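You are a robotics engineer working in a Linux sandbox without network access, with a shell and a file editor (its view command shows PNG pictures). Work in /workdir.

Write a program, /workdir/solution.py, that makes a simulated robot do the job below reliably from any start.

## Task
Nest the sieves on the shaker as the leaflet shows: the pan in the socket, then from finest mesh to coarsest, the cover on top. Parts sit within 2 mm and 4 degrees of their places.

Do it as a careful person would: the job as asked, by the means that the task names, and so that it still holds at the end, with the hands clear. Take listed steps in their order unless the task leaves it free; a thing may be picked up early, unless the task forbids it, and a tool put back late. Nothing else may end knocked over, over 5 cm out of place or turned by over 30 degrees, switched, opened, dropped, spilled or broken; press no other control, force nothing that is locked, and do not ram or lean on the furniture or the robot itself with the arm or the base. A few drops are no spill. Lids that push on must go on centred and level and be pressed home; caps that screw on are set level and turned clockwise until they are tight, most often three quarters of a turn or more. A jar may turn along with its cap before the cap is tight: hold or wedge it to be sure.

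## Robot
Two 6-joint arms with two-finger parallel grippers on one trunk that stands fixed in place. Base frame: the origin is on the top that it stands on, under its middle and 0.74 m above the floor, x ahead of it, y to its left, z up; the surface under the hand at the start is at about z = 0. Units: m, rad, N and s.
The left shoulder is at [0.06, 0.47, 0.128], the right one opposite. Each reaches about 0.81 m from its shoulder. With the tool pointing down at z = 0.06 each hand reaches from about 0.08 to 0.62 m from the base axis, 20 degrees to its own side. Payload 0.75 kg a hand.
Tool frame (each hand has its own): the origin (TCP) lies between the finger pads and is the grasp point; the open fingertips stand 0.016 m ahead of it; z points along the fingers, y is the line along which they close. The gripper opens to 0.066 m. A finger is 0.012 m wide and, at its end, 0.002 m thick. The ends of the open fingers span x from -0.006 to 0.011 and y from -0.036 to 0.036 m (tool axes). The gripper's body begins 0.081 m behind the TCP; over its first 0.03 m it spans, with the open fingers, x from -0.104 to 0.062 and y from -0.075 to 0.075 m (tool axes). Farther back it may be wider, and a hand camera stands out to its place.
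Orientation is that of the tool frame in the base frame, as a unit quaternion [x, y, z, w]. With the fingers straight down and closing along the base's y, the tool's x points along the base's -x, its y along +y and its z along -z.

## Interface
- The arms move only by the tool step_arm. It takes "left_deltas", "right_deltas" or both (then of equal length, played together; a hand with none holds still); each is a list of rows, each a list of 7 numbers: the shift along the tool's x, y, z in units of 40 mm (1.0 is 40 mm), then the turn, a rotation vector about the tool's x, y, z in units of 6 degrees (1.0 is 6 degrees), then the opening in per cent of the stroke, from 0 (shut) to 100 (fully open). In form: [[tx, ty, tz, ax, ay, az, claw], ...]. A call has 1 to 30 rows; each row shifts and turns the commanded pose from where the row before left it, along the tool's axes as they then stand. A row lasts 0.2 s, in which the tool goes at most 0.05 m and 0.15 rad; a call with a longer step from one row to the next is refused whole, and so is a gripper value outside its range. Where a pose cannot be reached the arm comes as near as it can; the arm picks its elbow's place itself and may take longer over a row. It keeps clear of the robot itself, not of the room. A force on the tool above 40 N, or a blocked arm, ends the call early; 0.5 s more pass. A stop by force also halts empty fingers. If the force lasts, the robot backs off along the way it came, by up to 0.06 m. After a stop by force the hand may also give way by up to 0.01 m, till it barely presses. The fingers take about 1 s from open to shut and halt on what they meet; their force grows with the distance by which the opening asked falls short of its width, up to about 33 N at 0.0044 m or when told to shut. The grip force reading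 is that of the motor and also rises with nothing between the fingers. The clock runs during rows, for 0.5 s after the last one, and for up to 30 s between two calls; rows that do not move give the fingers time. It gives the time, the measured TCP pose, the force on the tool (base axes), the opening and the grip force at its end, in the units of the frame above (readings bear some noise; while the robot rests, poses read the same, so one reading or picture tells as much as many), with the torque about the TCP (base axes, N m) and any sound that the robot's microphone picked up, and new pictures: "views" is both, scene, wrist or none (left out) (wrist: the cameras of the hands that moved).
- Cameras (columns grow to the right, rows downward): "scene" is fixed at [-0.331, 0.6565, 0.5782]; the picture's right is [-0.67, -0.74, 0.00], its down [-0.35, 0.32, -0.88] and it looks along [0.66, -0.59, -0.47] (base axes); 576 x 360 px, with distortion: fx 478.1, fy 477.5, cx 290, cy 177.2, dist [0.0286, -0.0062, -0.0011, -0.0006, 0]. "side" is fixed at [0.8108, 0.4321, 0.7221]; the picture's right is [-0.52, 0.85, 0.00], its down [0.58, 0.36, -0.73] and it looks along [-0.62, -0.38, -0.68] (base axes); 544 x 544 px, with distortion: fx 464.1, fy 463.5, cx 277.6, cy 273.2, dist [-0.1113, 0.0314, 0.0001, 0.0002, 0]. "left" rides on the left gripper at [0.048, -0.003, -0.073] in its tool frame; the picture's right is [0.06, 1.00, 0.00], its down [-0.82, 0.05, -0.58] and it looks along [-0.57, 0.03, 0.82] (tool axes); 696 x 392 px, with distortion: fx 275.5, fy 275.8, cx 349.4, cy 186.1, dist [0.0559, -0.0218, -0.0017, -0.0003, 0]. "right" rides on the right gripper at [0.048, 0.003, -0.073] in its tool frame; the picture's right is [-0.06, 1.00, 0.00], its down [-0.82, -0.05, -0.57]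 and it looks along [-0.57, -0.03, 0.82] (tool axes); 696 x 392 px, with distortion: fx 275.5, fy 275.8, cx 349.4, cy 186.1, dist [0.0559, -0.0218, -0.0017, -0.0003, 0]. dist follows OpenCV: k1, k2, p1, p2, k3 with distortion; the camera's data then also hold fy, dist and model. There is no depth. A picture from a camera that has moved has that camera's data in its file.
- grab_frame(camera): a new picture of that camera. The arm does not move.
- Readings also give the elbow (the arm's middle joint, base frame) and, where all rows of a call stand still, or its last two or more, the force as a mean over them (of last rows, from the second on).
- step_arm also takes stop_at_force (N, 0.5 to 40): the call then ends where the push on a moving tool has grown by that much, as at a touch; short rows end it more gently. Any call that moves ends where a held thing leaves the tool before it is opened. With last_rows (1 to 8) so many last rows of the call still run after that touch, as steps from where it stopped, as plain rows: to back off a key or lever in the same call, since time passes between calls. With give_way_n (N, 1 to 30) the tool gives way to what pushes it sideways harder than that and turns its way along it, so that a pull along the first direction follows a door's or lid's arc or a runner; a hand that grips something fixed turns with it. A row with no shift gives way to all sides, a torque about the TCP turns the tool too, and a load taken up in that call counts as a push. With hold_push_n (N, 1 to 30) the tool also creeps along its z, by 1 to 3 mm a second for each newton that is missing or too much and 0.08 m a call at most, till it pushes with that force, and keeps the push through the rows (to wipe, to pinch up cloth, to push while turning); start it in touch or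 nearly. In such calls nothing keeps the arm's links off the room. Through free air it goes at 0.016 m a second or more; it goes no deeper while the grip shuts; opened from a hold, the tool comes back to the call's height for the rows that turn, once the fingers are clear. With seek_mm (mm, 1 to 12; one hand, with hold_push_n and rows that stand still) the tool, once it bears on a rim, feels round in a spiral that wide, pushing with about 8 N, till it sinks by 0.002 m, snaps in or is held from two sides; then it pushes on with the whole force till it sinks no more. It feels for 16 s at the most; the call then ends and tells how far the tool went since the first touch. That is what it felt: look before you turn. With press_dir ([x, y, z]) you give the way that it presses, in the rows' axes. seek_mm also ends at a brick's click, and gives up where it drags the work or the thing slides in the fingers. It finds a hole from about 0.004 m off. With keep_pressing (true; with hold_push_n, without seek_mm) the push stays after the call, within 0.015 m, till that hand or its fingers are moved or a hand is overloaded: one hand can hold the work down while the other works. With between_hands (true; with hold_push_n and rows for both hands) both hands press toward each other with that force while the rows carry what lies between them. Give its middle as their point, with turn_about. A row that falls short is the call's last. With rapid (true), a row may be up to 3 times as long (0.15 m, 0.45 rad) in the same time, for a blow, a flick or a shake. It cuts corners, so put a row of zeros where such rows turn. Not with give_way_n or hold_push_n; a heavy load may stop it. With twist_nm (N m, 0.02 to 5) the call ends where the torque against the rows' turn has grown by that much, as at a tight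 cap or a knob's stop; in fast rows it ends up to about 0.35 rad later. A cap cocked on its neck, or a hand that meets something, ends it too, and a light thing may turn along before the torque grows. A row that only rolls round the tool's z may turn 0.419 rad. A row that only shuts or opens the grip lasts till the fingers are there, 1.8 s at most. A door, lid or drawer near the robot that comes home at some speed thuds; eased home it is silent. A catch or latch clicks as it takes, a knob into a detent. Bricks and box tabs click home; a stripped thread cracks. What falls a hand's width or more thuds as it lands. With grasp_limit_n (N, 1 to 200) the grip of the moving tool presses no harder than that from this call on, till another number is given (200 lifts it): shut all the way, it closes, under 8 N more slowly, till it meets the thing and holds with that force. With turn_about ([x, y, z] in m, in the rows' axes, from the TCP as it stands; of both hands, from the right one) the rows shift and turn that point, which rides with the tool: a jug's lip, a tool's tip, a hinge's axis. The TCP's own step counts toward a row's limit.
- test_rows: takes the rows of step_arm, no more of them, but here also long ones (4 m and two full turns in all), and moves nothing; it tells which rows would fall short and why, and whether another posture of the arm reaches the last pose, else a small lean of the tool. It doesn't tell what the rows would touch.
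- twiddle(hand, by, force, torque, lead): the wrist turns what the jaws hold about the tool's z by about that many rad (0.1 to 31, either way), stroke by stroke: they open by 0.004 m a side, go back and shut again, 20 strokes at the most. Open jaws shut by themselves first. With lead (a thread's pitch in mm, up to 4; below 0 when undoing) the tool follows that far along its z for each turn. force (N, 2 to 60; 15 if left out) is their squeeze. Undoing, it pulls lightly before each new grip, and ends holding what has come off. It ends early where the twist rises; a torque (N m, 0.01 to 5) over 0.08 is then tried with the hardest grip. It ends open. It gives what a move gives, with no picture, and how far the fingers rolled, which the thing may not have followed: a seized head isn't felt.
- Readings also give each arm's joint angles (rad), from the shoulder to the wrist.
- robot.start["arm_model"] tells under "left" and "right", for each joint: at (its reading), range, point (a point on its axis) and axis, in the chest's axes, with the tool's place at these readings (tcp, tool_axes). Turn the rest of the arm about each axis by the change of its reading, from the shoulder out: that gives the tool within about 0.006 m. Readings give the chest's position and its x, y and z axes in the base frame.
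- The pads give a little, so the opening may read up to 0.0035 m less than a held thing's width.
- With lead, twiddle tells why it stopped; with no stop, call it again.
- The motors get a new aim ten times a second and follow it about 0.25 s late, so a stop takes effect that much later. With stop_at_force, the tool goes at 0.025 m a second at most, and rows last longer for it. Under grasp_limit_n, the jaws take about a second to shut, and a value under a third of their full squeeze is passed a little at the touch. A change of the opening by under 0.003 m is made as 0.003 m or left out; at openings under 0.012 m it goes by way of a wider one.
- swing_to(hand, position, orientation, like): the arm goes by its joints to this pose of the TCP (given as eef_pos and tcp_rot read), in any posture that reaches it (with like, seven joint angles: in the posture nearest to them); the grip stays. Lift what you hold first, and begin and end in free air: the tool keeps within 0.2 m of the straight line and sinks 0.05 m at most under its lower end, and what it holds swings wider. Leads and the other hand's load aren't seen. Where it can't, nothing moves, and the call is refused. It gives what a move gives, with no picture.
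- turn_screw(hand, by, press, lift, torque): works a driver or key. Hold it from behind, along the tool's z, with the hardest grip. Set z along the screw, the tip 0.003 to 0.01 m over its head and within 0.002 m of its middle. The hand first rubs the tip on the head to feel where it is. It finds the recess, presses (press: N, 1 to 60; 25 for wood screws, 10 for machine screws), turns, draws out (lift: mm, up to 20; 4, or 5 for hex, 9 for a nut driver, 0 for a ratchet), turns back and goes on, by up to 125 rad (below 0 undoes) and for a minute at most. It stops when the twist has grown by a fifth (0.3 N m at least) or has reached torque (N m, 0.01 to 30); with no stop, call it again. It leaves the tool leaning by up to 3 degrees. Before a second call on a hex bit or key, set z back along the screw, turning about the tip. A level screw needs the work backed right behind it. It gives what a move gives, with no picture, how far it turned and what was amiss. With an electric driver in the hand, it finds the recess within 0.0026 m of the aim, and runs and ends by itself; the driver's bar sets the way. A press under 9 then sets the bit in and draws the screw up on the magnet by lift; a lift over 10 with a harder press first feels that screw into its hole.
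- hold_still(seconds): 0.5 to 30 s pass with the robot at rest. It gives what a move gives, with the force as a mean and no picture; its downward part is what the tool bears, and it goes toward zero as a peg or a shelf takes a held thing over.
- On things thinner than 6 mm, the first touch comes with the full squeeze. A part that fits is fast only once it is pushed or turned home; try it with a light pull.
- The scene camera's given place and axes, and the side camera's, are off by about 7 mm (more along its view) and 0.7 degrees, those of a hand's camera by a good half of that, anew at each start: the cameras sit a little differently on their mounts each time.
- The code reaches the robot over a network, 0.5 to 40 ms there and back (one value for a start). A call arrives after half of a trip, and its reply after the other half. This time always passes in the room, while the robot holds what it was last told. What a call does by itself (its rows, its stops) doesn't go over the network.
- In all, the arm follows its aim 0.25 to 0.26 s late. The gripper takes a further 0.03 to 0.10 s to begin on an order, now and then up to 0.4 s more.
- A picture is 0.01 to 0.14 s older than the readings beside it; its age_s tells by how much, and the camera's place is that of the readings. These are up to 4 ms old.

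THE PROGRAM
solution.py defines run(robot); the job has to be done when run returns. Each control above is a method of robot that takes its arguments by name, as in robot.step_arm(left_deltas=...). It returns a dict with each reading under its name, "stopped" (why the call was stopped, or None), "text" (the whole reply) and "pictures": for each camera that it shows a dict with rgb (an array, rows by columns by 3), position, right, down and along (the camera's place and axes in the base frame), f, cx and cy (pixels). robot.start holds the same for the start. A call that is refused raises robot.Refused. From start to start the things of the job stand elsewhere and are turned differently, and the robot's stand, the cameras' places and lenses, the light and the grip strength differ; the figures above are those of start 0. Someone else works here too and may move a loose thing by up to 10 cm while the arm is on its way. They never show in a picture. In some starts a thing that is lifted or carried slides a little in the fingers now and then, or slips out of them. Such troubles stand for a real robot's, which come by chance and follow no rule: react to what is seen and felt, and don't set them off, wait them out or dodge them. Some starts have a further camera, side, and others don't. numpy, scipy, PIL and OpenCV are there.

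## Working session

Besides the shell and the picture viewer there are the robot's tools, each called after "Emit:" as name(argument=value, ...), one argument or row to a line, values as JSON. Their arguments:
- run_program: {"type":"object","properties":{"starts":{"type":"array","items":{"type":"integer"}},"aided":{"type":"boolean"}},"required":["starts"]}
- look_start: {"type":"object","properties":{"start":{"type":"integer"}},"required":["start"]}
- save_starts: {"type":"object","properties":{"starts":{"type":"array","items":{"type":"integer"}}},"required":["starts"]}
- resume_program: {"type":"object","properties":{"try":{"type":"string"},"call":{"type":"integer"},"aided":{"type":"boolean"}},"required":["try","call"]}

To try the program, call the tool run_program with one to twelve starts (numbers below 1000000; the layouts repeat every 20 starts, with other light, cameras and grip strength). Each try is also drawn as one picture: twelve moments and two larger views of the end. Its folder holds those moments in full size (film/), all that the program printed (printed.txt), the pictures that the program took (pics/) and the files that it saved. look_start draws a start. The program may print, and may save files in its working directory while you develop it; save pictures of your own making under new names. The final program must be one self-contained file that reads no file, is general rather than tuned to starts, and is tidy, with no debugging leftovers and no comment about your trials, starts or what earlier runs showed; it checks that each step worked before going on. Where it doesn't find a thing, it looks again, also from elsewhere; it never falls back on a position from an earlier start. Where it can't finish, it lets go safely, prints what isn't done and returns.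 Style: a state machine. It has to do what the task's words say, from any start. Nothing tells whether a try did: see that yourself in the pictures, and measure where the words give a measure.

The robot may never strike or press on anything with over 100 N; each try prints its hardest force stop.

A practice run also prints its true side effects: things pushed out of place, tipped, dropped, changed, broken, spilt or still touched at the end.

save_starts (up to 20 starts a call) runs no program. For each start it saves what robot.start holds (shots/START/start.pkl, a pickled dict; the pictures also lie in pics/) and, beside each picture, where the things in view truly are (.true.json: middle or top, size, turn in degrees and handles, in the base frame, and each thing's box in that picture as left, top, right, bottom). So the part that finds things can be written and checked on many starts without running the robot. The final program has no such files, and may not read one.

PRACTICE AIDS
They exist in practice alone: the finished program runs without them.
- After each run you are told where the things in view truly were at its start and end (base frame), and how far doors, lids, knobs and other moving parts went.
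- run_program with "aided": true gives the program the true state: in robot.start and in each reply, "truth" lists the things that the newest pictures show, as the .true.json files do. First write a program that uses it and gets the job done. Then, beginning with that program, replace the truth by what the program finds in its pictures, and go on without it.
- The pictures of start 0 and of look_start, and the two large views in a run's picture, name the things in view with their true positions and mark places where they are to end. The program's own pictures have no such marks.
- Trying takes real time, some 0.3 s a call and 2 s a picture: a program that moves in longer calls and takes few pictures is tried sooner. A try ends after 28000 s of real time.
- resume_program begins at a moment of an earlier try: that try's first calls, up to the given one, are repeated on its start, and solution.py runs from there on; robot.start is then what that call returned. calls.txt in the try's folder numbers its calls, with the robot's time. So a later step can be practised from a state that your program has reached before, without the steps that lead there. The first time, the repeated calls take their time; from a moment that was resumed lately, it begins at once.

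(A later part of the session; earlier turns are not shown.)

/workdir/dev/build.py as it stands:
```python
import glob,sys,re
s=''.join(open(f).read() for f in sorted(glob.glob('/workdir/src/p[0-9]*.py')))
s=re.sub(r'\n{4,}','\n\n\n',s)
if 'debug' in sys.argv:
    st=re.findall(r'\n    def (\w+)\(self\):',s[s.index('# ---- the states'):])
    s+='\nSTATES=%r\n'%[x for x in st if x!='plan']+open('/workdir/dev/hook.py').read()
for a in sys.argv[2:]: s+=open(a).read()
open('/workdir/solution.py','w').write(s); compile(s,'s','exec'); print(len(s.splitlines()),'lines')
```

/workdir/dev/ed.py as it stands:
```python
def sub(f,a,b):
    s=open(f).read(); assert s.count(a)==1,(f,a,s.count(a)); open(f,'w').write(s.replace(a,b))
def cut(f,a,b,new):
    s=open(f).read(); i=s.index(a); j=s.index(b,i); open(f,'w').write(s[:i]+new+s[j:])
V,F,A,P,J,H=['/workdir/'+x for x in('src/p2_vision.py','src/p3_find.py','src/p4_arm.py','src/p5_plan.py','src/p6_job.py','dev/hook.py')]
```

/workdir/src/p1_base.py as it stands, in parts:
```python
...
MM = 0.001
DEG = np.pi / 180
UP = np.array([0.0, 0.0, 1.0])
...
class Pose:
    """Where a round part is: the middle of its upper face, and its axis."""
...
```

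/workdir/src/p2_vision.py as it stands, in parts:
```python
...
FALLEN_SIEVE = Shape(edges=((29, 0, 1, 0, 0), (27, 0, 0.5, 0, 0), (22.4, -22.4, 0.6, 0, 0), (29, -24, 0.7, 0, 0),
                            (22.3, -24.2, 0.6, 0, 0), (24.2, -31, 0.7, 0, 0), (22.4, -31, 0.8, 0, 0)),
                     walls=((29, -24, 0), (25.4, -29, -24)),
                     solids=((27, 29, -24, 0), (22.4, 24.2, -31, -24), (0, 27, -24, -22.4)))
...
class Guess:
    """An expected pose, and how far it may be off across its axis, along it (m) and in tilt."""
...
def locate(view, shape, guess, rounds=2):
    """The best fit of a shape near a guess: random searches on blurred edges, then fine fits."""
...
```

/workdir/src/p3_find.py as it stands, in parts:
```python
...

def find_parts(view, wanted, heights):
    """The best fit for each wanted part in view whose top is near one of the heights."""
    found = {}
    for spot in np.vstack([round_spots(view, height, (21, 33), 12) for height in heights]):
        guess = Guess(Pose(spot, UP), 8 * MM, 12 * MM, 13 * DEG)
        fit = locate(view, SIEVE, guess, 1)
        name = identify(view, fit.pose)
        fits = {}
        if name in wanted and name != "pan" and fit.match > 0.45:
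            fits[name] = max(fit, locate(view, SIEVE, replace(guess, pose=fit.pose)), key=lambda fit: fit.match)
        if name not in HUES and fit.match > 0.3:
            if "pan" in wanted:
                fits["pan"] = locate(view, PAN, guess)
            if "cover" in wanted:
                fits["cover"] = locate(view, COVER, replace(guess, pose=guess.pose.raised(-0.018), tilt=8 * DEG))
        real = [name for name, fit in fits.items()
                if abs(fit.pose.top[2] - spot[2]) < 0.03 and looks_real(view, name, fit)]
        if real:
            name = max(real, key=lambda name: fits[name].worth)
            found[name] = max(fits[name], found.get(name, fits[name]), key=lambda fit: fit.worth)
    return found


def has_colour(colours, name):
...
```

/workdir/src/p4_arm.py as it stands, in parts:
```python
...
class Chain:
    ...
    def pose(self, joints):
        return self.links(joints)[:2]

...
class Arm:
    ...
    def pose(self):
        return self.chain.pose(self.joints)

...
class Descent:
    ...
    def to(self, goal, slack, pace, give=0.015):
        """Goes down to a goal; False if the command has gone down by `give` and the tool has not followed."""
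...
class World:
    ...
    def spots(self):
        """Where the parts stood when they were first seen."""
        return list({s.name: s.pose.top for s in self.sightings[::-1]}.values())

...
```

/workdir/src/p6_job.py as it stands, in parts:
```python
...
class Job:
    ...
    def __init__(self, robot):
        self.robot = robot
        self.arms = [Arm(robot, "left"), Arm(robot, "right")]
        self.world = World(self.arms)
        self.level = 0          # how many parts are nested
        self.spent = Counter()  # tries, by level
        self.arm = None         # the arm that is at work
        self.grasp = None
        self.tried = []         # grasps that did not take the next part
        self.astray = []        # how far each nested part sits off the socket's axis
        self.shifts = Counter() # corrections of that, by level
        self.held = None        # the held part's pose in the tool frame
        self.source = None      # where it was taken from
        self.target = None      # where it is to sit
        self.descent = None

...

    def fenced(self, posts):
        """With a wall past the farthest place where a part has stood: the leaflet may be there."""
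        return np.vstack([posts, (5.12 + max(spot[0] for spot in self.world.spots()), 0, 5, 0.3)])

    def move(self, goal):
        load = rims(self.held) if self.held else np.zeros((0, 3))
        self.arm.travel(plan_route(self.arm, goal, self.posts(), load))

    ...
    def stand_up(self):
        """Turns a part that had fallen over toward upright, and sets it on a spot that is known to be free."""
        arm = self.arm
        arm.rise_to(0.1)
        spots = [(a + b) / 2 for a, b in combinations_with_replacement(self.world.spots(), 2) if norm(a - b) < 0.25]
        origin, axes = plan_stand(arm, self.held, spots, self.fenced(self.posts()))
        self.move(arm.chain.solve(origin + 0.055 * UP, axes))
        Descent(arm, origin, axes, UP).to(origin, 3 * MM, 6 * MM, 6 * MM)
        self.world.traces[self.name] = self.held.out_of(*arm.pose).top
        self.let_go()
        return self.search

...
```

```bash
cd /workdir; cat > tmp/e.py <<'E'
import sys; sys.path.insert(0,'dev')
from ed import *
sub(F,'''            name = max(real, key=lambda name: fits[name].worth)
            found[name] = max(fits[name], found.get(name, fits[name]), key=lambda fit: fit.worth)
    return found
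''','''            name = max(real, key=lambda name: fits[name].worth)
            fit = fits[name] if name in ("pan", "cover") else either_way_up(view, fits[name])
            found[name] = max(fit, found.get(name, fit), key=lambda fit: fit.worth)
    return found
''')
sub(F,'''def find_parts(''','''def either_way_up(view, fit):
    """The fit of an upright sieve, unless one that is upside down matches clearly better."""
    if fit.match > 0.72:
        return fit
    other = locate(view, FALLEN_SIEVE, Guess(Pose(fit.pose.top - 0.028 * UP, -UP), 4 * MM, 5 * MM, 8 * DEG))
    return other if other.match > fit.match + 0.07 else fit


def find_parts(''')
cut(J,'    def fenced','    def move(','''    def fenced(self, posts):
        """With a sloping wall past the farthest place where a part has stood on this side: the leaflet may be there."""
        far = max([spot[0] for spot in self.world.spots() if spot[1] * self.arm.side > 0], default=0.3)
        return np.vstack([posts, [(far + 5.05 + 0.03 * step, 0, 5, 0.06 * (step + 1)) for step in range(4)]])

''')
sub(A,'for s in self.sightings[::-1]}','for s in self.sightings[::-1] if s.name != "socket"}')
sub(J,'.to(origin, 3 * MM, 6 * MM, 6 * MM)','.to(origin, 10 * MM, 6 * MM, 6 * MM)')
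sub(J,'''        self.level = 0          # how many parts are nested
        self.spent = Counter()  # tries, by level
        self.arm = None         # the arm that is at work
        self.grasp = None
        self.tried = []         # grasps that did not take the next part
        self.astray = []        # how far each nested part sits off the socket's axis
        self.shifts = Counter() # corrections of that, by level
        self.held = None        # the held part's pose in the tool frame
        self.source = None      # where it was taken from
        self.target = None      # where it is to sit
''','''        self.level = 0              # how many parts are nested
        self.spent = Counter()      # tries, by level
        self.arm = None             # the arm that is at work
        self.grasp = None
        self.tried = []             # grasps that did not take the next part
        self.astray = []            # how far each nested part sits off the socket's axis
        self.shifts = Counter()     # corrections of that, by level
        self.held = None            # the held part's pose in the tool frame
        self.source = None          # where it was taken from
        self.target = None          # where it is to sit
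''')
E
python3 tmp/e.py; python3 dev/build.py debug; cat dev/slips.py | head -30
```

```text
1694 lines
exec(open('/workdir/dev/dbg.py').read())
for run in sys.argv[1:]:
    try: L=pickle.load(open(run+'/log.pkl','rb')); lines=open(run+'/debug.txt').read().split('\n')
    except Exception: continue
    ms=L['moves']; names=[l.split()[1] for l in lines if 'has left the fingers' in l]; k=0
    for i,m in enumerate(ms):
        if i and m['state'] in('recover','lost') and ms[i-1]['state'] not in('recover','lost'):
            p=ms[i-1]; ch=Chain(L['start'],p['arm']); print(run[5:],names[k] if k<len(names) else '?',p['state'],'from',(ch.pose(p['r0'])[0]/MM).round(),'at',(ch.pose(p['read'])[0]/MM).round()); k+=1
```

Emit:
run_program(
  starts=[104,111,60,62,65,73,76,77],
  aided=true,
)

```text
start 104: the program ran to its end; ended at 896 s after 809 calls; force stops 0; side effects: none; picture: runs/024_start104/film.png
truly, at the start (base frame, m): sieve shaker middle [0.35, -0.09, 0.042], turned -90.0 degrees; receiver pan middle [0.258, -0.37, 0.026], turned -30.0 degrees; purple test sieve middle [0.436, 0.2, 0.022], turned 16.0 degrees; blue test sieve middle [0.389, -0.321, 0.026], turned -110.0 degrees; green test sieve middle [0.265, 0.27, 0.026], turned -43.0 degrees; yellow test sieve middle [0.26, -0.237, 0.022], turned 170.0 degrees; orange test sieve middle [0.398, 0.094, 0.026], turned 123.0 degrees; red test sieve middle [0.284, 0.174, 0.026], turned 101.0 degrees; black test sieve middle [0.344, -0.405, 0.026], turned 152.0 degrees; sieve cover middle [0.287, 0.072, 0.024], turned -90.0 degrees; wide sieve board middle [0.33, 0.16, 0.005], turned -90.0 degrees; short sieve board middle [0.334, -0.339, 0.005], turned -100.0 degrees; sieve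 nest leaflet middle [0.602, 0.188, 0.133], turned -90.0 degrees
truly, at the end (base frame, m): sieve shaker middle [0.35, -0.09, 0.042], turned -90.0 degrees; receiver pan middle [0.35, -0.09, 0.088], turned -22.0 degrees; purple test sieve middle [0.35, -0.09, 0.112], turned -21.0 degrees; blue test sieve middle [0.351, -0.091, 0.136], turned -83.0 degrees; green test sieve middle [0.351, -0.091, 0.16], turned -31.0 degrees; yellow test sieve middle [0.351, -0.09, 0.184], turned 127.0 degrees; orange test sieve middle [0.35, -0.09, 0.208], turned 132.0 degrees; red test sieve middle [0.351, -0.09, 0.232], turned 78.0 degrees; black test sieve middle [0.351, -0.091, 0.256], turned 173.0 degrees; sieve cover middle [0.351, -0.091, 0.278], turned -62.0 degrees; short sieve board middle [0.334, -0.339, 0.005], turned -100.0 degrees; wide sieve board middle [0.33, 0.16, 0.005], turned -90.0 degrees; sieve nest leaflet middle [0.602, 0.188, 0.133], turned -90.0 degrees
Traceback (most recent call last):
  File "solution.py", line 1689, in run
    (PRELUDE if 'PRELUDE' in globals() else Job.run)(j)
    ~~~~~~~~~~~~~~~~~~~~~~~~~~~~~~~~~~~~~~~~~~~~~~~~^^^
  File "solution.py", line 1143, in run
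    state = state()
  File "solution.py", line 1668, in w
    if name in('choose',) and s.grasp: print('   grasp cost %.1f lean %.0f swerve %.0f'%(s.grasp.cost(s.world.latest[s.name].pose,s.posts(s.name),[]) if s.name in s.world.latest else 0,s.grasp.lean/DEG,(s.grasp.heading-s.grasp.arm.chain.heading(s.world.sightings[-1].pose.top))/DEG),'offsets',s.arm.offsets/DEG)
                                                                                                                                                         ^^^^^^
  File "solution.py", line 1152, in name
    return NEST[self.level]
           ~~~~^^^^^^^^^^^^
IndexError: tuple index out of range
END level 9 pics 145 cpu 85 {'search': 1, 'retry': 3, 'shift': 4, 'inspect': 1} [] gauges [0.4, 0.5, 1.4, 1.6, 1.2, 0.8, 0.9, 3.8, 1.8, 0.9, 1.0, 1.2]

start 111: the program ran to its end; ended at 614 s after 542 calls; force stops 0; side effects: none; picture: runs/024_start111/film.png
truly, at the start (base frame, m): sieve shaker middle [0.34, -0.039, 0.042], turned 106.0 degrees; receiver pan middle [0.283, -0.333, 0.026], turned -179.0 degrees; purple test sieve middle [0.39, 0.249, 0.026], turned 31.0 degrees; blue test sieve middle [0.349, -0.207, 0.026], turned 0.0 degrees; green test sieve middle [0.229, 0.289, 0.023], turned -97.0 degrees; yellow test sieve middle [0.257, -0.253, 0.026], turned 84.0 degrees; orange test sieve middle [0.409, 0.115, 0.026], turned 47.0 degrees; red test sieve middle [0.287, 0.21, 0.026], turned -90.0 degrees; black test sieve middle [0.378, -0.305, 0.026], turned -94.0 degrees; sieve cover middle [0.287, 0.122, 0.024], turned -90.0 degrees; wide sieve board middle [0.33, 0.21, 0.005], turned -90.0 degrees; short sieve board middle [0.338, -0.257, 0.005], turned -94.0 degrees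; sieve nest leaflet middle [0.581, 0.259, 0.133], turned -92.0 degrees
truly, at the end (base frame, m): sieve shaker middle [0.34, -0.039, 0.042], turned 106.0 degrees; receiver pan middle [0.34, -0.04, 0.088], turned -172.0 degrees; purple test sieve middle [0.34, -0.04, 0.112], turned 14.0 degrees; blue test sieve middle [0.341, -0.039, 0.136], turned 14.0 degrees; green test sieve middle [0.341, -0.04, 0.16], turned -170.0 degrees; yellow test sieve middle [0.34, -0.04, 0.184], turned 94.0 degrees; orange test sieve middle [0.34, -0.04, 0.208], turned 50.0 degrees; red test sieve middle [0.34, -0.041, 0.232], turned -73.0 degrees; black test sieve middle [0.341, -0.04, 0.256], turned -36.0 degrees; sieve cover middle [0.341, -0.04, 0.278], turned -65.0 degrees; short sieve board middle [0.338, -0.257, 0.005], turned -94.0 degrees; wide sieve board middle [0.33, 0.21, 0.005], turned -90.0 degrees; sieve nest leaflet middle [0.581, 0.259, 0.133], turned -92.0 degrees
Traceback (most recent call last):
  File "solution.py", line 1689, in run
    (PRELUDE if 'PRELUDE' in globals() else Job.run)(j)
    ~~~~~~~~~~~~~~~~~~~~~~~~~~~~~~~~~~~~~~~~~~~~~~~~^^^
  File "solution.py", line 1143, in run
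    state = state()
  File "solution.py", line 1668, in w
    if name in('choose',) and s.grasp: print('   grasp cost %.1f lean %.0f swerve %.0f'%(s.grasp.cost(s.world.latest[s.name].pose,s.posts(s.name),[]) if s.name in s.world.latest else 0,s.grasp.lean/DEG,(s.grasp.heading-s.grasp.arm.chain.heading(s.world.sightings[-1].pose.top))/DEG),'offsets',s.arm.offsets/DEG)
                                                                                                                                                         ^^^^^^
  File "solution.py", line 1152, in name
    return NEST[self.level]
           ~~~~^^^^^^^^^^^^
IndexError: tuple index out of range
END level 9 pics 94 cpu 55 {} [] gauges [0.9, 0.9, 0.7, 1.0, 0.8, 0.7, 0.8, 1.1]

start 60: the program ran to its end; ended at 824 s after 680 calls; force stops 0; side effects: none; picture: runs/024_start60/film.png
truly, at the start (base frame, m): sieve shaker middle [0.289, -0.052, 0.042], turned -93.0 degrees; receiver pan middle [0.192, -0.315, 0.026], turned -58.0 degrees; purple test sieve middle [0.301, 0.202, 0.026], turned 176.0 degrees; blue test sieve middle [0.34, -0.178, 0.026], turned 6.0 degrees; green test sieve middle [0.211, 0.205, 0.026], turned -144.0 degrees; yellow test sieve middle [0.237, -0.205, 0.026], turned -90.0 degrees; orange test sieve middle [0.175, 0.322, 0.022], turned -109.0 degrees; red test sieve middle [0.349, 0.308, 0.026], turned 0.0 degrees; black test sieve middle [0.29, -0.358, 0.022], turned 42.0 degrees; sieve cover middle [0.237, 0.122, 0.024], turned -90.0 degrees; sieve nest leaflet middle [0.529, 0.206, 0.133], turned -95.0 degrees; wide sieve board middle [0.28, 0.21, 0.005], turned -90.0 degrees; short sieve board middle [0.28, -0.25, 0.005], turned -90.0 degrees
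truly, at the end (base frame, m): sieve shaker middle [0.289, -0.052, 0.042], turned -93.0 degrees; receiver pan middle [0.289, -0.053, 0.088], turned -44.0 degrees; purple test sieve middle [0.289, -0.052, 0.112], turned 138.0 degrees; blue test sieve middle [0.289, -0.053, 0.136], turned -32.0 degrees; green test sieve middle [0.289, -0.052, 0.16], turned -120.0 degrees; yellow test sieve middle [0.29, -0.051, 0.184], turned -85.0 degrees; orange test sieve middle [0.29, -0.052, 0.208], turned -14.0 degrees; red test sieve middle [0.29, -0.052, 0.232], turned -4.0 degrees; black test sieve middle [0.29, -0.052, 0.256], turned 47.0 degrees; sieve cover middle [0.289, -0.053, 0.278], turned 52.0 degrees; short sieve board middle [0.28, -0.25, 0.005], turned -90.0 degrees; wide sieve board middle [0.28, 0.21, 0.005], turned -90.0 degrees; sieve nest leaflet middle [0.529, 0.206, 0.133], turned -95.0 degrees
Traceback (most recent call last):
  File "solution.py", line 1689, in run
    (PRELUDE if 'PRELUDE' in globals() else Job.run)(j)
    ~~~~~~~~~~~~~~~~~~~~~~~~~~~~~~~~~~~~~~~~~~~~~~~~^^^
  File "solution.py", line 1143, in run
    state = state()
  File "solution.py", line 1668, in w
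    if name in('choose',) and s.grasp: print('   grasp cost %.1f lean %.0f swerve %.0f'%(s.grasp.cost(s.world.latest[s.name].pose,s.posts(s.name),[]) if s.name in s.world.latest else 0,s.grasp.lean/DEG,(s.grasp.heading-s.grasp.arm.chain.heading(s.world.sightings[-1].pose.top))/DEG),'offsets',s.arm.offsets/DEG)
                                                                                                                                                         ^^^^^^
  File "solution.py", line 1152, in name
    return NEST[self.level]
           ~~~~^^^^^^^^^^^^
IndexError: tuple index out of range
END level 9 pics 120 cpu 94 {'recover': 4, 'lost': 4, 'withdraw': 4, 'search': 4, 'shift': 1} ['A move ended early: stopped in row 8 (right hand): the held thing left the tool; the comma', 'The pan part has left the fingers.', 'A move ended early: stopped in row 8 (left hand): the held thing left the tool; the comman', 'The red part has left the fingers.', 'A move ended early: stopped in row 8 (right hand): the held thing left the tool; the comma', 'The black part has left the fingers.', 'A move ended early: stopped in row 10 (left hand): the held thing left the tool; the comma', 'The cover part has left the fingers.'] gauges [0.9, 0.6, 0.5, 1.7, 1.3, 1.3, 1.1, 1.0, 1.0]

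start 62: the program ran to its end; ended at 669 s after 581 calls; force stops 0; side effects: none; picture: runs/024_start62/film.png
truly, at the start (base frame, m): sieve shaker middle [0.286, -0.077, 0.042], turned 5.0 degrees; receiver pan middle [0.287, -0.346, 0.026], turned -103.0 degrees; purple test sieve middle [0.436, 0.181, 0.022], turned -119.0 degrees; blue test sieve middle [0.421, -0.295, 0.026], turned -20.0 degrees; green test sieve middle [0.396, 0.272, 0.026], turned 166.0 degrees; yellow test sieve middle [0.337, -0.276, 0.026], turned 7.0 degrees; orange test sieve middle [0.434, 0.086, 0.022], turned -147.0 degrees; red test sieve middle [0.281, 0.112, 0.026], turned -96.0 degrees; black test sieve middle [0.37, -0.365, 0.026], turned -103.0 degrees; sieve cover middle [0.3, 0.274, 0.024], turned -147.0 degrees; wide sieve board middle [0.33, 0.16, 0.005], turned -90.0 degrees; short sieve board middle [0.338, -0.312, 0.005], turned -103.0 degrees; sieve nest leaflet middle [0.609, 0.146, 0.133], turned -88.0 degrees
truly, at the end (base frame, m): sieve shaker middle [0.286, -0.077, 0.042], turned 5.0 degrees; receiver pan middle [0.286, -0.078, 0.088], turned -71.0 degrees; purple test sieve middle [0.286, -0.077, 0.112], turned -159.0 degrees; blue test sieve middle [0.286, -0.077, 0.136], turned 14.0 degrees; green test sieve middle [0.287, -0.077, 0.16], turned 99.0 degrees; yellow test sieve middle [0.287, -0.078, 0.184], turned 31.0 degrees; orange test sieve middle [0.287, -0.078, 0.208], turned 169.0 degrees; red test sieve middle [0.287, -0.077, 0.232], turned -76.0 degrees; black test sieve middle [0.286, -0.078, 0.256], turned -62.0 degrees; sieve cover middle [0.287, -0.078, 0.278], turned -146.0 degrees; short sieve board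 middle [0.338, -0.312, 0.005], turned -103.0 degrees; wide sieve board middle [0.33, 0.16, 0.005], turned -90.0 degrees
Traceback (most recent call last):
  File "solution.py", line 1689, in run
    (PRELUDE if 'PRELUDE' in globals() else Job.run)(j)
    ~~~~~~~~~~~~~~~~~~~~~~~~~~~~~~~~~~~~~~~~~~~~~~~~^^^
  File "solution.py", line 1143, in run
    state = state()
  File "solution.py", line 1668, in w
    if name in('choose',) and s.grasp: print('   grasp cost %.1f lean %.0f swerve %.0f'%(s.grasp.cost(s.world.latest[s.name].pose,s.posts(s.name),[]) if s.name in s.world.latest else 0,s.grasp.lean/DEG,(s.grasp.heading-s.grasp.arm.chain.heading(s.world.sightings[-1].pose.top))/DEG),'offsets',s.arm.offsets/DEG)
                                                                                                                                                         ^^^^^^
  File "solution.py", line 1152, in name
    return NEST[self.level]
           ~~~~^^^^^^^^^^^^
IndexError: tuple index out of range
END level 9 pics 102 cpu 58 {'shift': 1} [] gauges [1.4, 0.0, 0.6, 0.5, 0.5, 0.5, 0.5, 0.8, 0.6]

start 65: the program ran to its end; ended at 605 s after 530 calls; force stops 0; side effects: none; picture: runs/024_start65/film.png
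truly, at the start (base frame, m): sieve shaker middle [0.35, -0.09, 0.042], turned -90.0 degrees; receiver pan middle [0.255, -0.346, 0.026], turned 142.0 degrees; purple test sieve middle [0.441, 0.16, 0.021], turned 177.0 degrees; blue test sieve middle [0.409, -0.264, 0.026], turned 53.0 degrees; green test sieve middle [0.27, 0.229, 0.026], turned -99.0 degrees; yellow test sieve middle [0.255, -0.231, 0.026], turned -149.0 degrees; orange test sieve middle [0.354, 0.141, 0.026], turned -1.0 degrees; red test sieve middle [0.372, 0.262, 0.026], turned 28.0 degrees; black test sieve middle [0.424, -0.389, 0.023], turned -86.0 degrees; sieve cover middle [0.266, 0.093, 0.024], turned 50.0 degrees; wide sieve board middle [0.33, 0.16, 0.005], turned -90.0 degrees; sieve nest leaflet middle [0.59, 0.226, 0.133], turned -88.0 degrees; short sieve board middle [0.333, -0.308, 0.005], turned -94.0 degrees
truly, at the end (base frame, m): sieve shaker middle [0.35, -0.09, 0.042], turned -90.0 degrees; receiver pan middle [0.349, -0.09, 0.088], turned 162.0 degrees; purple test sieve middle [0.35, -0.09, 0.112], turned 143.0 degrees; blue test sieve middle [0.35, -0.09, 0.136], turned 86.0 degrees; green test sieve middle [0.35, -0.09, 0.16], turned -82.0 degrees; yellow test sieve middle [0.351, -0.089, 0.184], turned -145.0 degrees; orange test sieve middle [0.351, -0.09, 0.208], turned -55.0 degrees; red test sieve middle [0.35, -0.09, 0.232], turned 29.0 degrees; black test sieve middle [0.35, -0.089, 0.256], turned -45.0 degrees; sieve cover middle [0.351, -0.089, 0.278], turned 79.0 degrees; short sieve board middle [0.332, -0.308, 0.005], turned -94.0 degrees; wide sieve board middle [0.33, 0.16, 0.005], turned -90.0 degrees; sieve nest leaflet middle [0.59, 0.226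, 0.133], turned -88.0 degrees
Traceback (most recent call last):
  File "solution.py", line 1689, in run
    (PRELUDE if 'PRELUDE' in globals() else Job.run)(j)
    ~~~~~~~~~~~~~~~~~~~~~~~~~~~~~~~~~~~~~~~~~~~~~~~~^^^
  File "solution.py", line 1143, in run
    state = state()
  File "solution.py", line 1668, in w
    if name in('choose',) and s.grasp: print('   grasp cost %.1f lean %.0f swerve %.0f'%(s.grasp.cost(s.world.latest[s.name].pose,s.posts(s.name),[]) if s.name in s.world.latest else 0,s.grasp.lean/DEG,(s.grasp.heading-s.grasp.arm.chain.heading(s.world.sightings[-1].pose.top))/DEG),'offsets',s.arm.offsets/DEG)
                                                                                                                                                         ^^^^^^
  File "solution.py", line 1152, in name
    return NEST[self.level]
           ~~~~^^^^^^^^^^^^
IndexError: tuple index out of range
END level 9 pics 95 cpu 64 {'search': 1} [] gauges [0.2, 0.5, 1.1, 1.1, 1.2, 1.1, 0.9, 1.2]

start 73: the program ran to its end; ended at 631 s after 557 calls; force stops 0; side effects: none; picture: runs/024_start73/film.png
truly, at the start (base frame, m): sieve shaker middle [0.279, -0.044, 0.042], turned 89.0 degrees; receiver pan middle [0.182, -0.335, 0.023], turned -56.0 degrees; purple test sieve middle [0.391, 0.153, 0.021], turned -17.0 degrees; blue test sieve middle [0.386, -0.248, 0.024], turned -130.0 degrees; green test sieve middle [0.232, 0.309, 0.026], turned -87.0 degrees; yellow test sieve middle [0.29, -0.211, 0.026], turned -14.0 degrees; orange test sieve middle [0.351, 0.323, 0.026], turned 162.0 degrees; red test sieve middle [0.27, 0.221, 0.026], turned -169.0 degrees; black test sieve middle [0.365, -0.352, 0.022], turned -105.0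 degrees; sieve cover middle [0.3, 0.136, 0.024], turned 0.0 degrees; wide sieve board middle [0.279, 0.223, 0.005], turned -87.0 degrees; short sieve board middle [0.288, -0.256, 0.005], turned -95.0 degrees; sieve nest leaflet middle [0.561, 0.246, 0.133], turned -89.0 degrees
truly, at the end (base frame, m): sieve shaker middle [0.279, -0.044, 0.042], turned 89.0 degrees; receiver pan middle [0.279, -0.045, 0.088], turned -162.0 degrees; purple test sieve middle [0.279, -0.044, 0.112], turned -50.0 degrees; blue test sieve middle [0.279, -0.044, 0.136], turned -93.0 degrees; green test sieve middle [0.279, -0.044, 0.16], turned -91.0 degrees; yellow test sieve middle [0.28, -0.045, 0.184], turned 1.0 degrees; orange test sieve middle [0.279, -0.044, 0.208], turned 152.0 degrees; red test sieve middle [0.279, -0.044, 0.232], turned -156.0 degrees; black test sieve middle [0.279, -0.044, 0.256], turned -31.0 degrees; sieve cover middle [0.279, -0.044, 0.278], turned 16.0 degrees; short sieve board middle [0.287, -0.256, 0.005], turned -95.0 degrees; wide sieve board middle [0.279, 0.223, 0.005], turned -87.0 degrees; sieve nest leaflet middle [0.561, 0.246, 0.133], turned -89.0 degrees
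Traceback (most recent call last):
  File "solution.py", line 1689, in run
    (PRELUDE if 'PRELUDE' in globals() else Job.run)(j)
    ~~~~~~~~~~~~~~~~~~~~~~~~~~~~~~~~~~~~~~~~~~~~~~~~^^^
  File "solution.py", line 1143, in run
    state = state()
  File "solution.py", line 1668, in w
    if name in('choose',) and s.grasp: print('   grasp cost %.1f lean %.0f swerve %.0f'%(s.grasp.cost(s.world.latest[s.name].pose,s.posts(s.name),[]) if s.name in s.world.latest else 0,s.grasp.lean/DEG,(s.grasp.heading-s.grasp.arm.chain.heading(s.world.sightings[-1].pose.top))/DEG),'offsets',s.arm.offsets/DEG)
                                                                                                                                                         ^^^^^^
  File "solution.py", line 1152, in name
    return NEST[self.level]
           ~~~~^^^^^^^^^^^^
IndexError: tuple index out of range
END level 9 pics 97 cpu 54 {'retry': 1} [] gauges [0.4, 0.7, 0.3, 1.0, 0.8, 0.8, 0.7, 0.5]

start 76: the program ran to its end; ended at 596 s after 501 calls; force stops 0; side effects: none; picture: runs/024_start76/film.png
truly, at the start (base frame, m): sieve shaker middle [0.236, -0.05, 0.042], turned -172.0 degrees; receiver pan middle [0.101, -0.291, 0.026], turned -84.0 degrees; purple test sieve middle [0.288, 0.254, 0.021], turned 71.0 degrees; blue test sieve middle [0.278, -0.192, 0.024], turned 42.0 degrees; green test sieve middle [0.137, 0.298, 0.026], turned -90.0 degrees; yellow test sieve middle [0.137, -0.205, 0.026], turned -90.0 degrees; orange test sieve middle [0.288, 0.117, 0.021], turned -60.0 degrees; red test sieve middle [0.137, 0.21, 0.026], turned -90.0 degrees; black test sieve middle [0.264, -0.323, 0.026], turned -124.0 degrees; sieve cover middle [0.137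, 0.122, 0.024], turned -90.0 degrees; sieve nest leaflet middle [0.445, 0.191, 0.133], turned -91.0 degrees; wide sieve board middle [0.18, 0.21, 0.005], turned -90.0 degrees; short sieve board middle [0.18, -0.25, 0.005], turned -90.0 degrees
truly, at the end (base frame, m): sieve shaker middle [0.236, -0.05, 0.042], turned -172.0 degrees; receiver pan middle [0.236, -0.05, 0.088], turned -5.0 degrees; purple test sieve middle [0.237, -0.05, 0.112], turned 33.0 degrees; blue test sieve middle [0.237, -0.05, 0.136], turned 46.0 degrees; green test sieve middle [0.236, -0.049, 0.16], turned -174.0 degrees; yellow test sieve middle [0.236, -0.05, 0.184], turned -98.0 degrees; orange test sieve middle [0.235, -0.05, 0.208], turned -92.0 degrees; red test sieve middle [0.236, -0.05, 0.232], turned -57.0 degrees; black test sieve middle [0.236, -0.05, 0.256], turned -93.0 degrees; sieve cover middle [0.237, -0.051, 0.278], turned -63.0 degrees; short sieve board middle [0.18, -0.25, 0.005], turned -90.0 degrees; wide sieve board middle [0.18, 0.21, 0.005], turned -90.0 degrees; sieve nest leaflet middle [0.445, 0.191, 0.133], turned -91.0 degrees
Traceback (most recent call last):
  File "solution.py", line 1689, in run
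    (PRELUDE if 'PRELUDE' in globals() else Job.run)(j)
    ~~~~~~~~~~~~~~~~~~~~~~~~~~~~~~~~~~~~~~~~~~~~~~~~^^^
  File "solution.py", line 1143, in run
    state = state()
  File "solution.py", line 1668, in w
    if name in('choose',) and s.grasp: print('   grasp cost %.1f lean %.0f swerve %.0f'%(s.grasp.cost(s.world.latest[s.name].pose,s.posts(s.name),[]) if s.name in s.world.latest else 0,s.grasp.lean/DEG,(s.grasp.heading-s.grasp.arm.chain.heading(s.world.sightings[-1].pose.top))/DEG),'offsets',s.arm.offsets/DEG)
                                                                                                                                                         ^^^^^^
  File "solution.py", line 1152, in name
    return NEST[self.level]
           ~~~~^^^^^^^^^^^^
IndexError: tuple index out of range
END level 9 pics 94 cpu 57 {} [] gauges [1.0, 0.6, 0.7, 1.1, 0.8, 0.7, 0.7, 0.7]

start 77: the program ran to its end; ended at 611 s after 530 calls; force stops 0; side effects: none; picture: runs/024_start77/film.png
truly, at the start (base frame, m): sieve shaker middle [0.28, -0.082, 0.042], turned -97.0 degrees; receiver pan middle [0.274, -0.406, 0.023], turned 76.0 degrees; purple test sieve middle [0.431, 0.187, 0.023], turned -44.0 degrees; blue test sieve middle [0.371, -0.254, 0.026], turned -91.0 degrees; green test sieve middle [0.22, 0.265, 0.021], turned -146.0 degrees; yellow test sieve middle [0.241, -0.229, 0.026], turned 118.0 degrees; orange test sieve middle [0.41, 0.08, 0.026], turned -66.0 degrees; red test sieve middle [0.322, 0.264, 0.026], turned -134.0 degrees; black test sieve middle [0.409, -0.359, 0.026], turned -45.0 degrees; sieve cover middle [0.292, 0.125, 0.024], turned -127.0 degrees; wide sieve board middle [0.331, 0.164, 0.005],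 turned -91.0 degrees; short sieve board middle [0.327, -0.299, 0.005], turned -91.0 degrees; sieve nest leaflet middle [0.584, 0.191, 0.133], turned -89.0 degrees
truly, at the end (base frame, m): sieve shaker middle [0.28, -0.082, 0.042], turned -97.0 degrees; receiver pan middle [0.28, -0.082, 0.088], turned 111.0 degrees; purple test sieve middle [0.28, -0.082, 0.112], turned -83.0 degrees; blue test sieve middle [0.28, -0.082, 0.136], turned -65.0 degrees; green test sieve middle [0.28, -0.082, 0.16], turned 167.0 degrees; yellow test sieve middle [0.28, -0.082, 0.184], turned 125.0 degrees; orange test sieve middle [0.281, -0.081, 0.208], turned -56.0 degrees; red test sieve middle [0.28, -0.082, 0.232], turned -135.0 degrees; black test sieve middle [0.28, -0.082, 0.256], turned -2.0 degrees; sieve cover middle [0.28, -0.082, 0.278], turned -107.0 degrees; short sieve board middle [0.327, -0.299, 0.005], turned -91.0 degrees; wide sieve board middle [0.331, 0.164, 0.005], turned -91.0 degrees; sieve nest leaflet middle [0.584, 0.191, 0.133], turned -89.0 degrees
Traceback (most recent call last):
  File "solution.py", line 1689, in run
    (PRELUDE if 'PRELUDE' in globals() else Job.run)(j)
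    ~~~~~~~~~~~~~~~~~~~~~~~~~~~~~~~~~~~~~~~~~~~~~~~~^^^
  File "solution.py", line 1143, in run
    state = state()
  File "solution.py", line 1668, in w
    if name in('choose',) and s.grasp: print('   grasp cost %.1f lean %.0f swerve %.0f'%(s.grasp.cost(s.world.latest[s.name].pose,s.posts(s.name),[]) if s.name in s.world.latest else 0,s.grasp.lean/DEG,(s.grasp.heading-s.grasp.arm.chain.heading(s.world.sightings[-1].pose.top))/DEG),'offsets',s.arm.offsets/DEG)
                                                                                                                                                         ^^^^^^
  File "solution.py", line 1152, in name
    return NEST[self.level]
           ~~~~^^^^^^^^^^^^
IndexError: tuple index out of range
END level 9 pics 94 cpu 54 {} [] gauges [0.4, 0.7, 0.2, 0.7, 0.9, 1.0, 0.3, 0.9]
```

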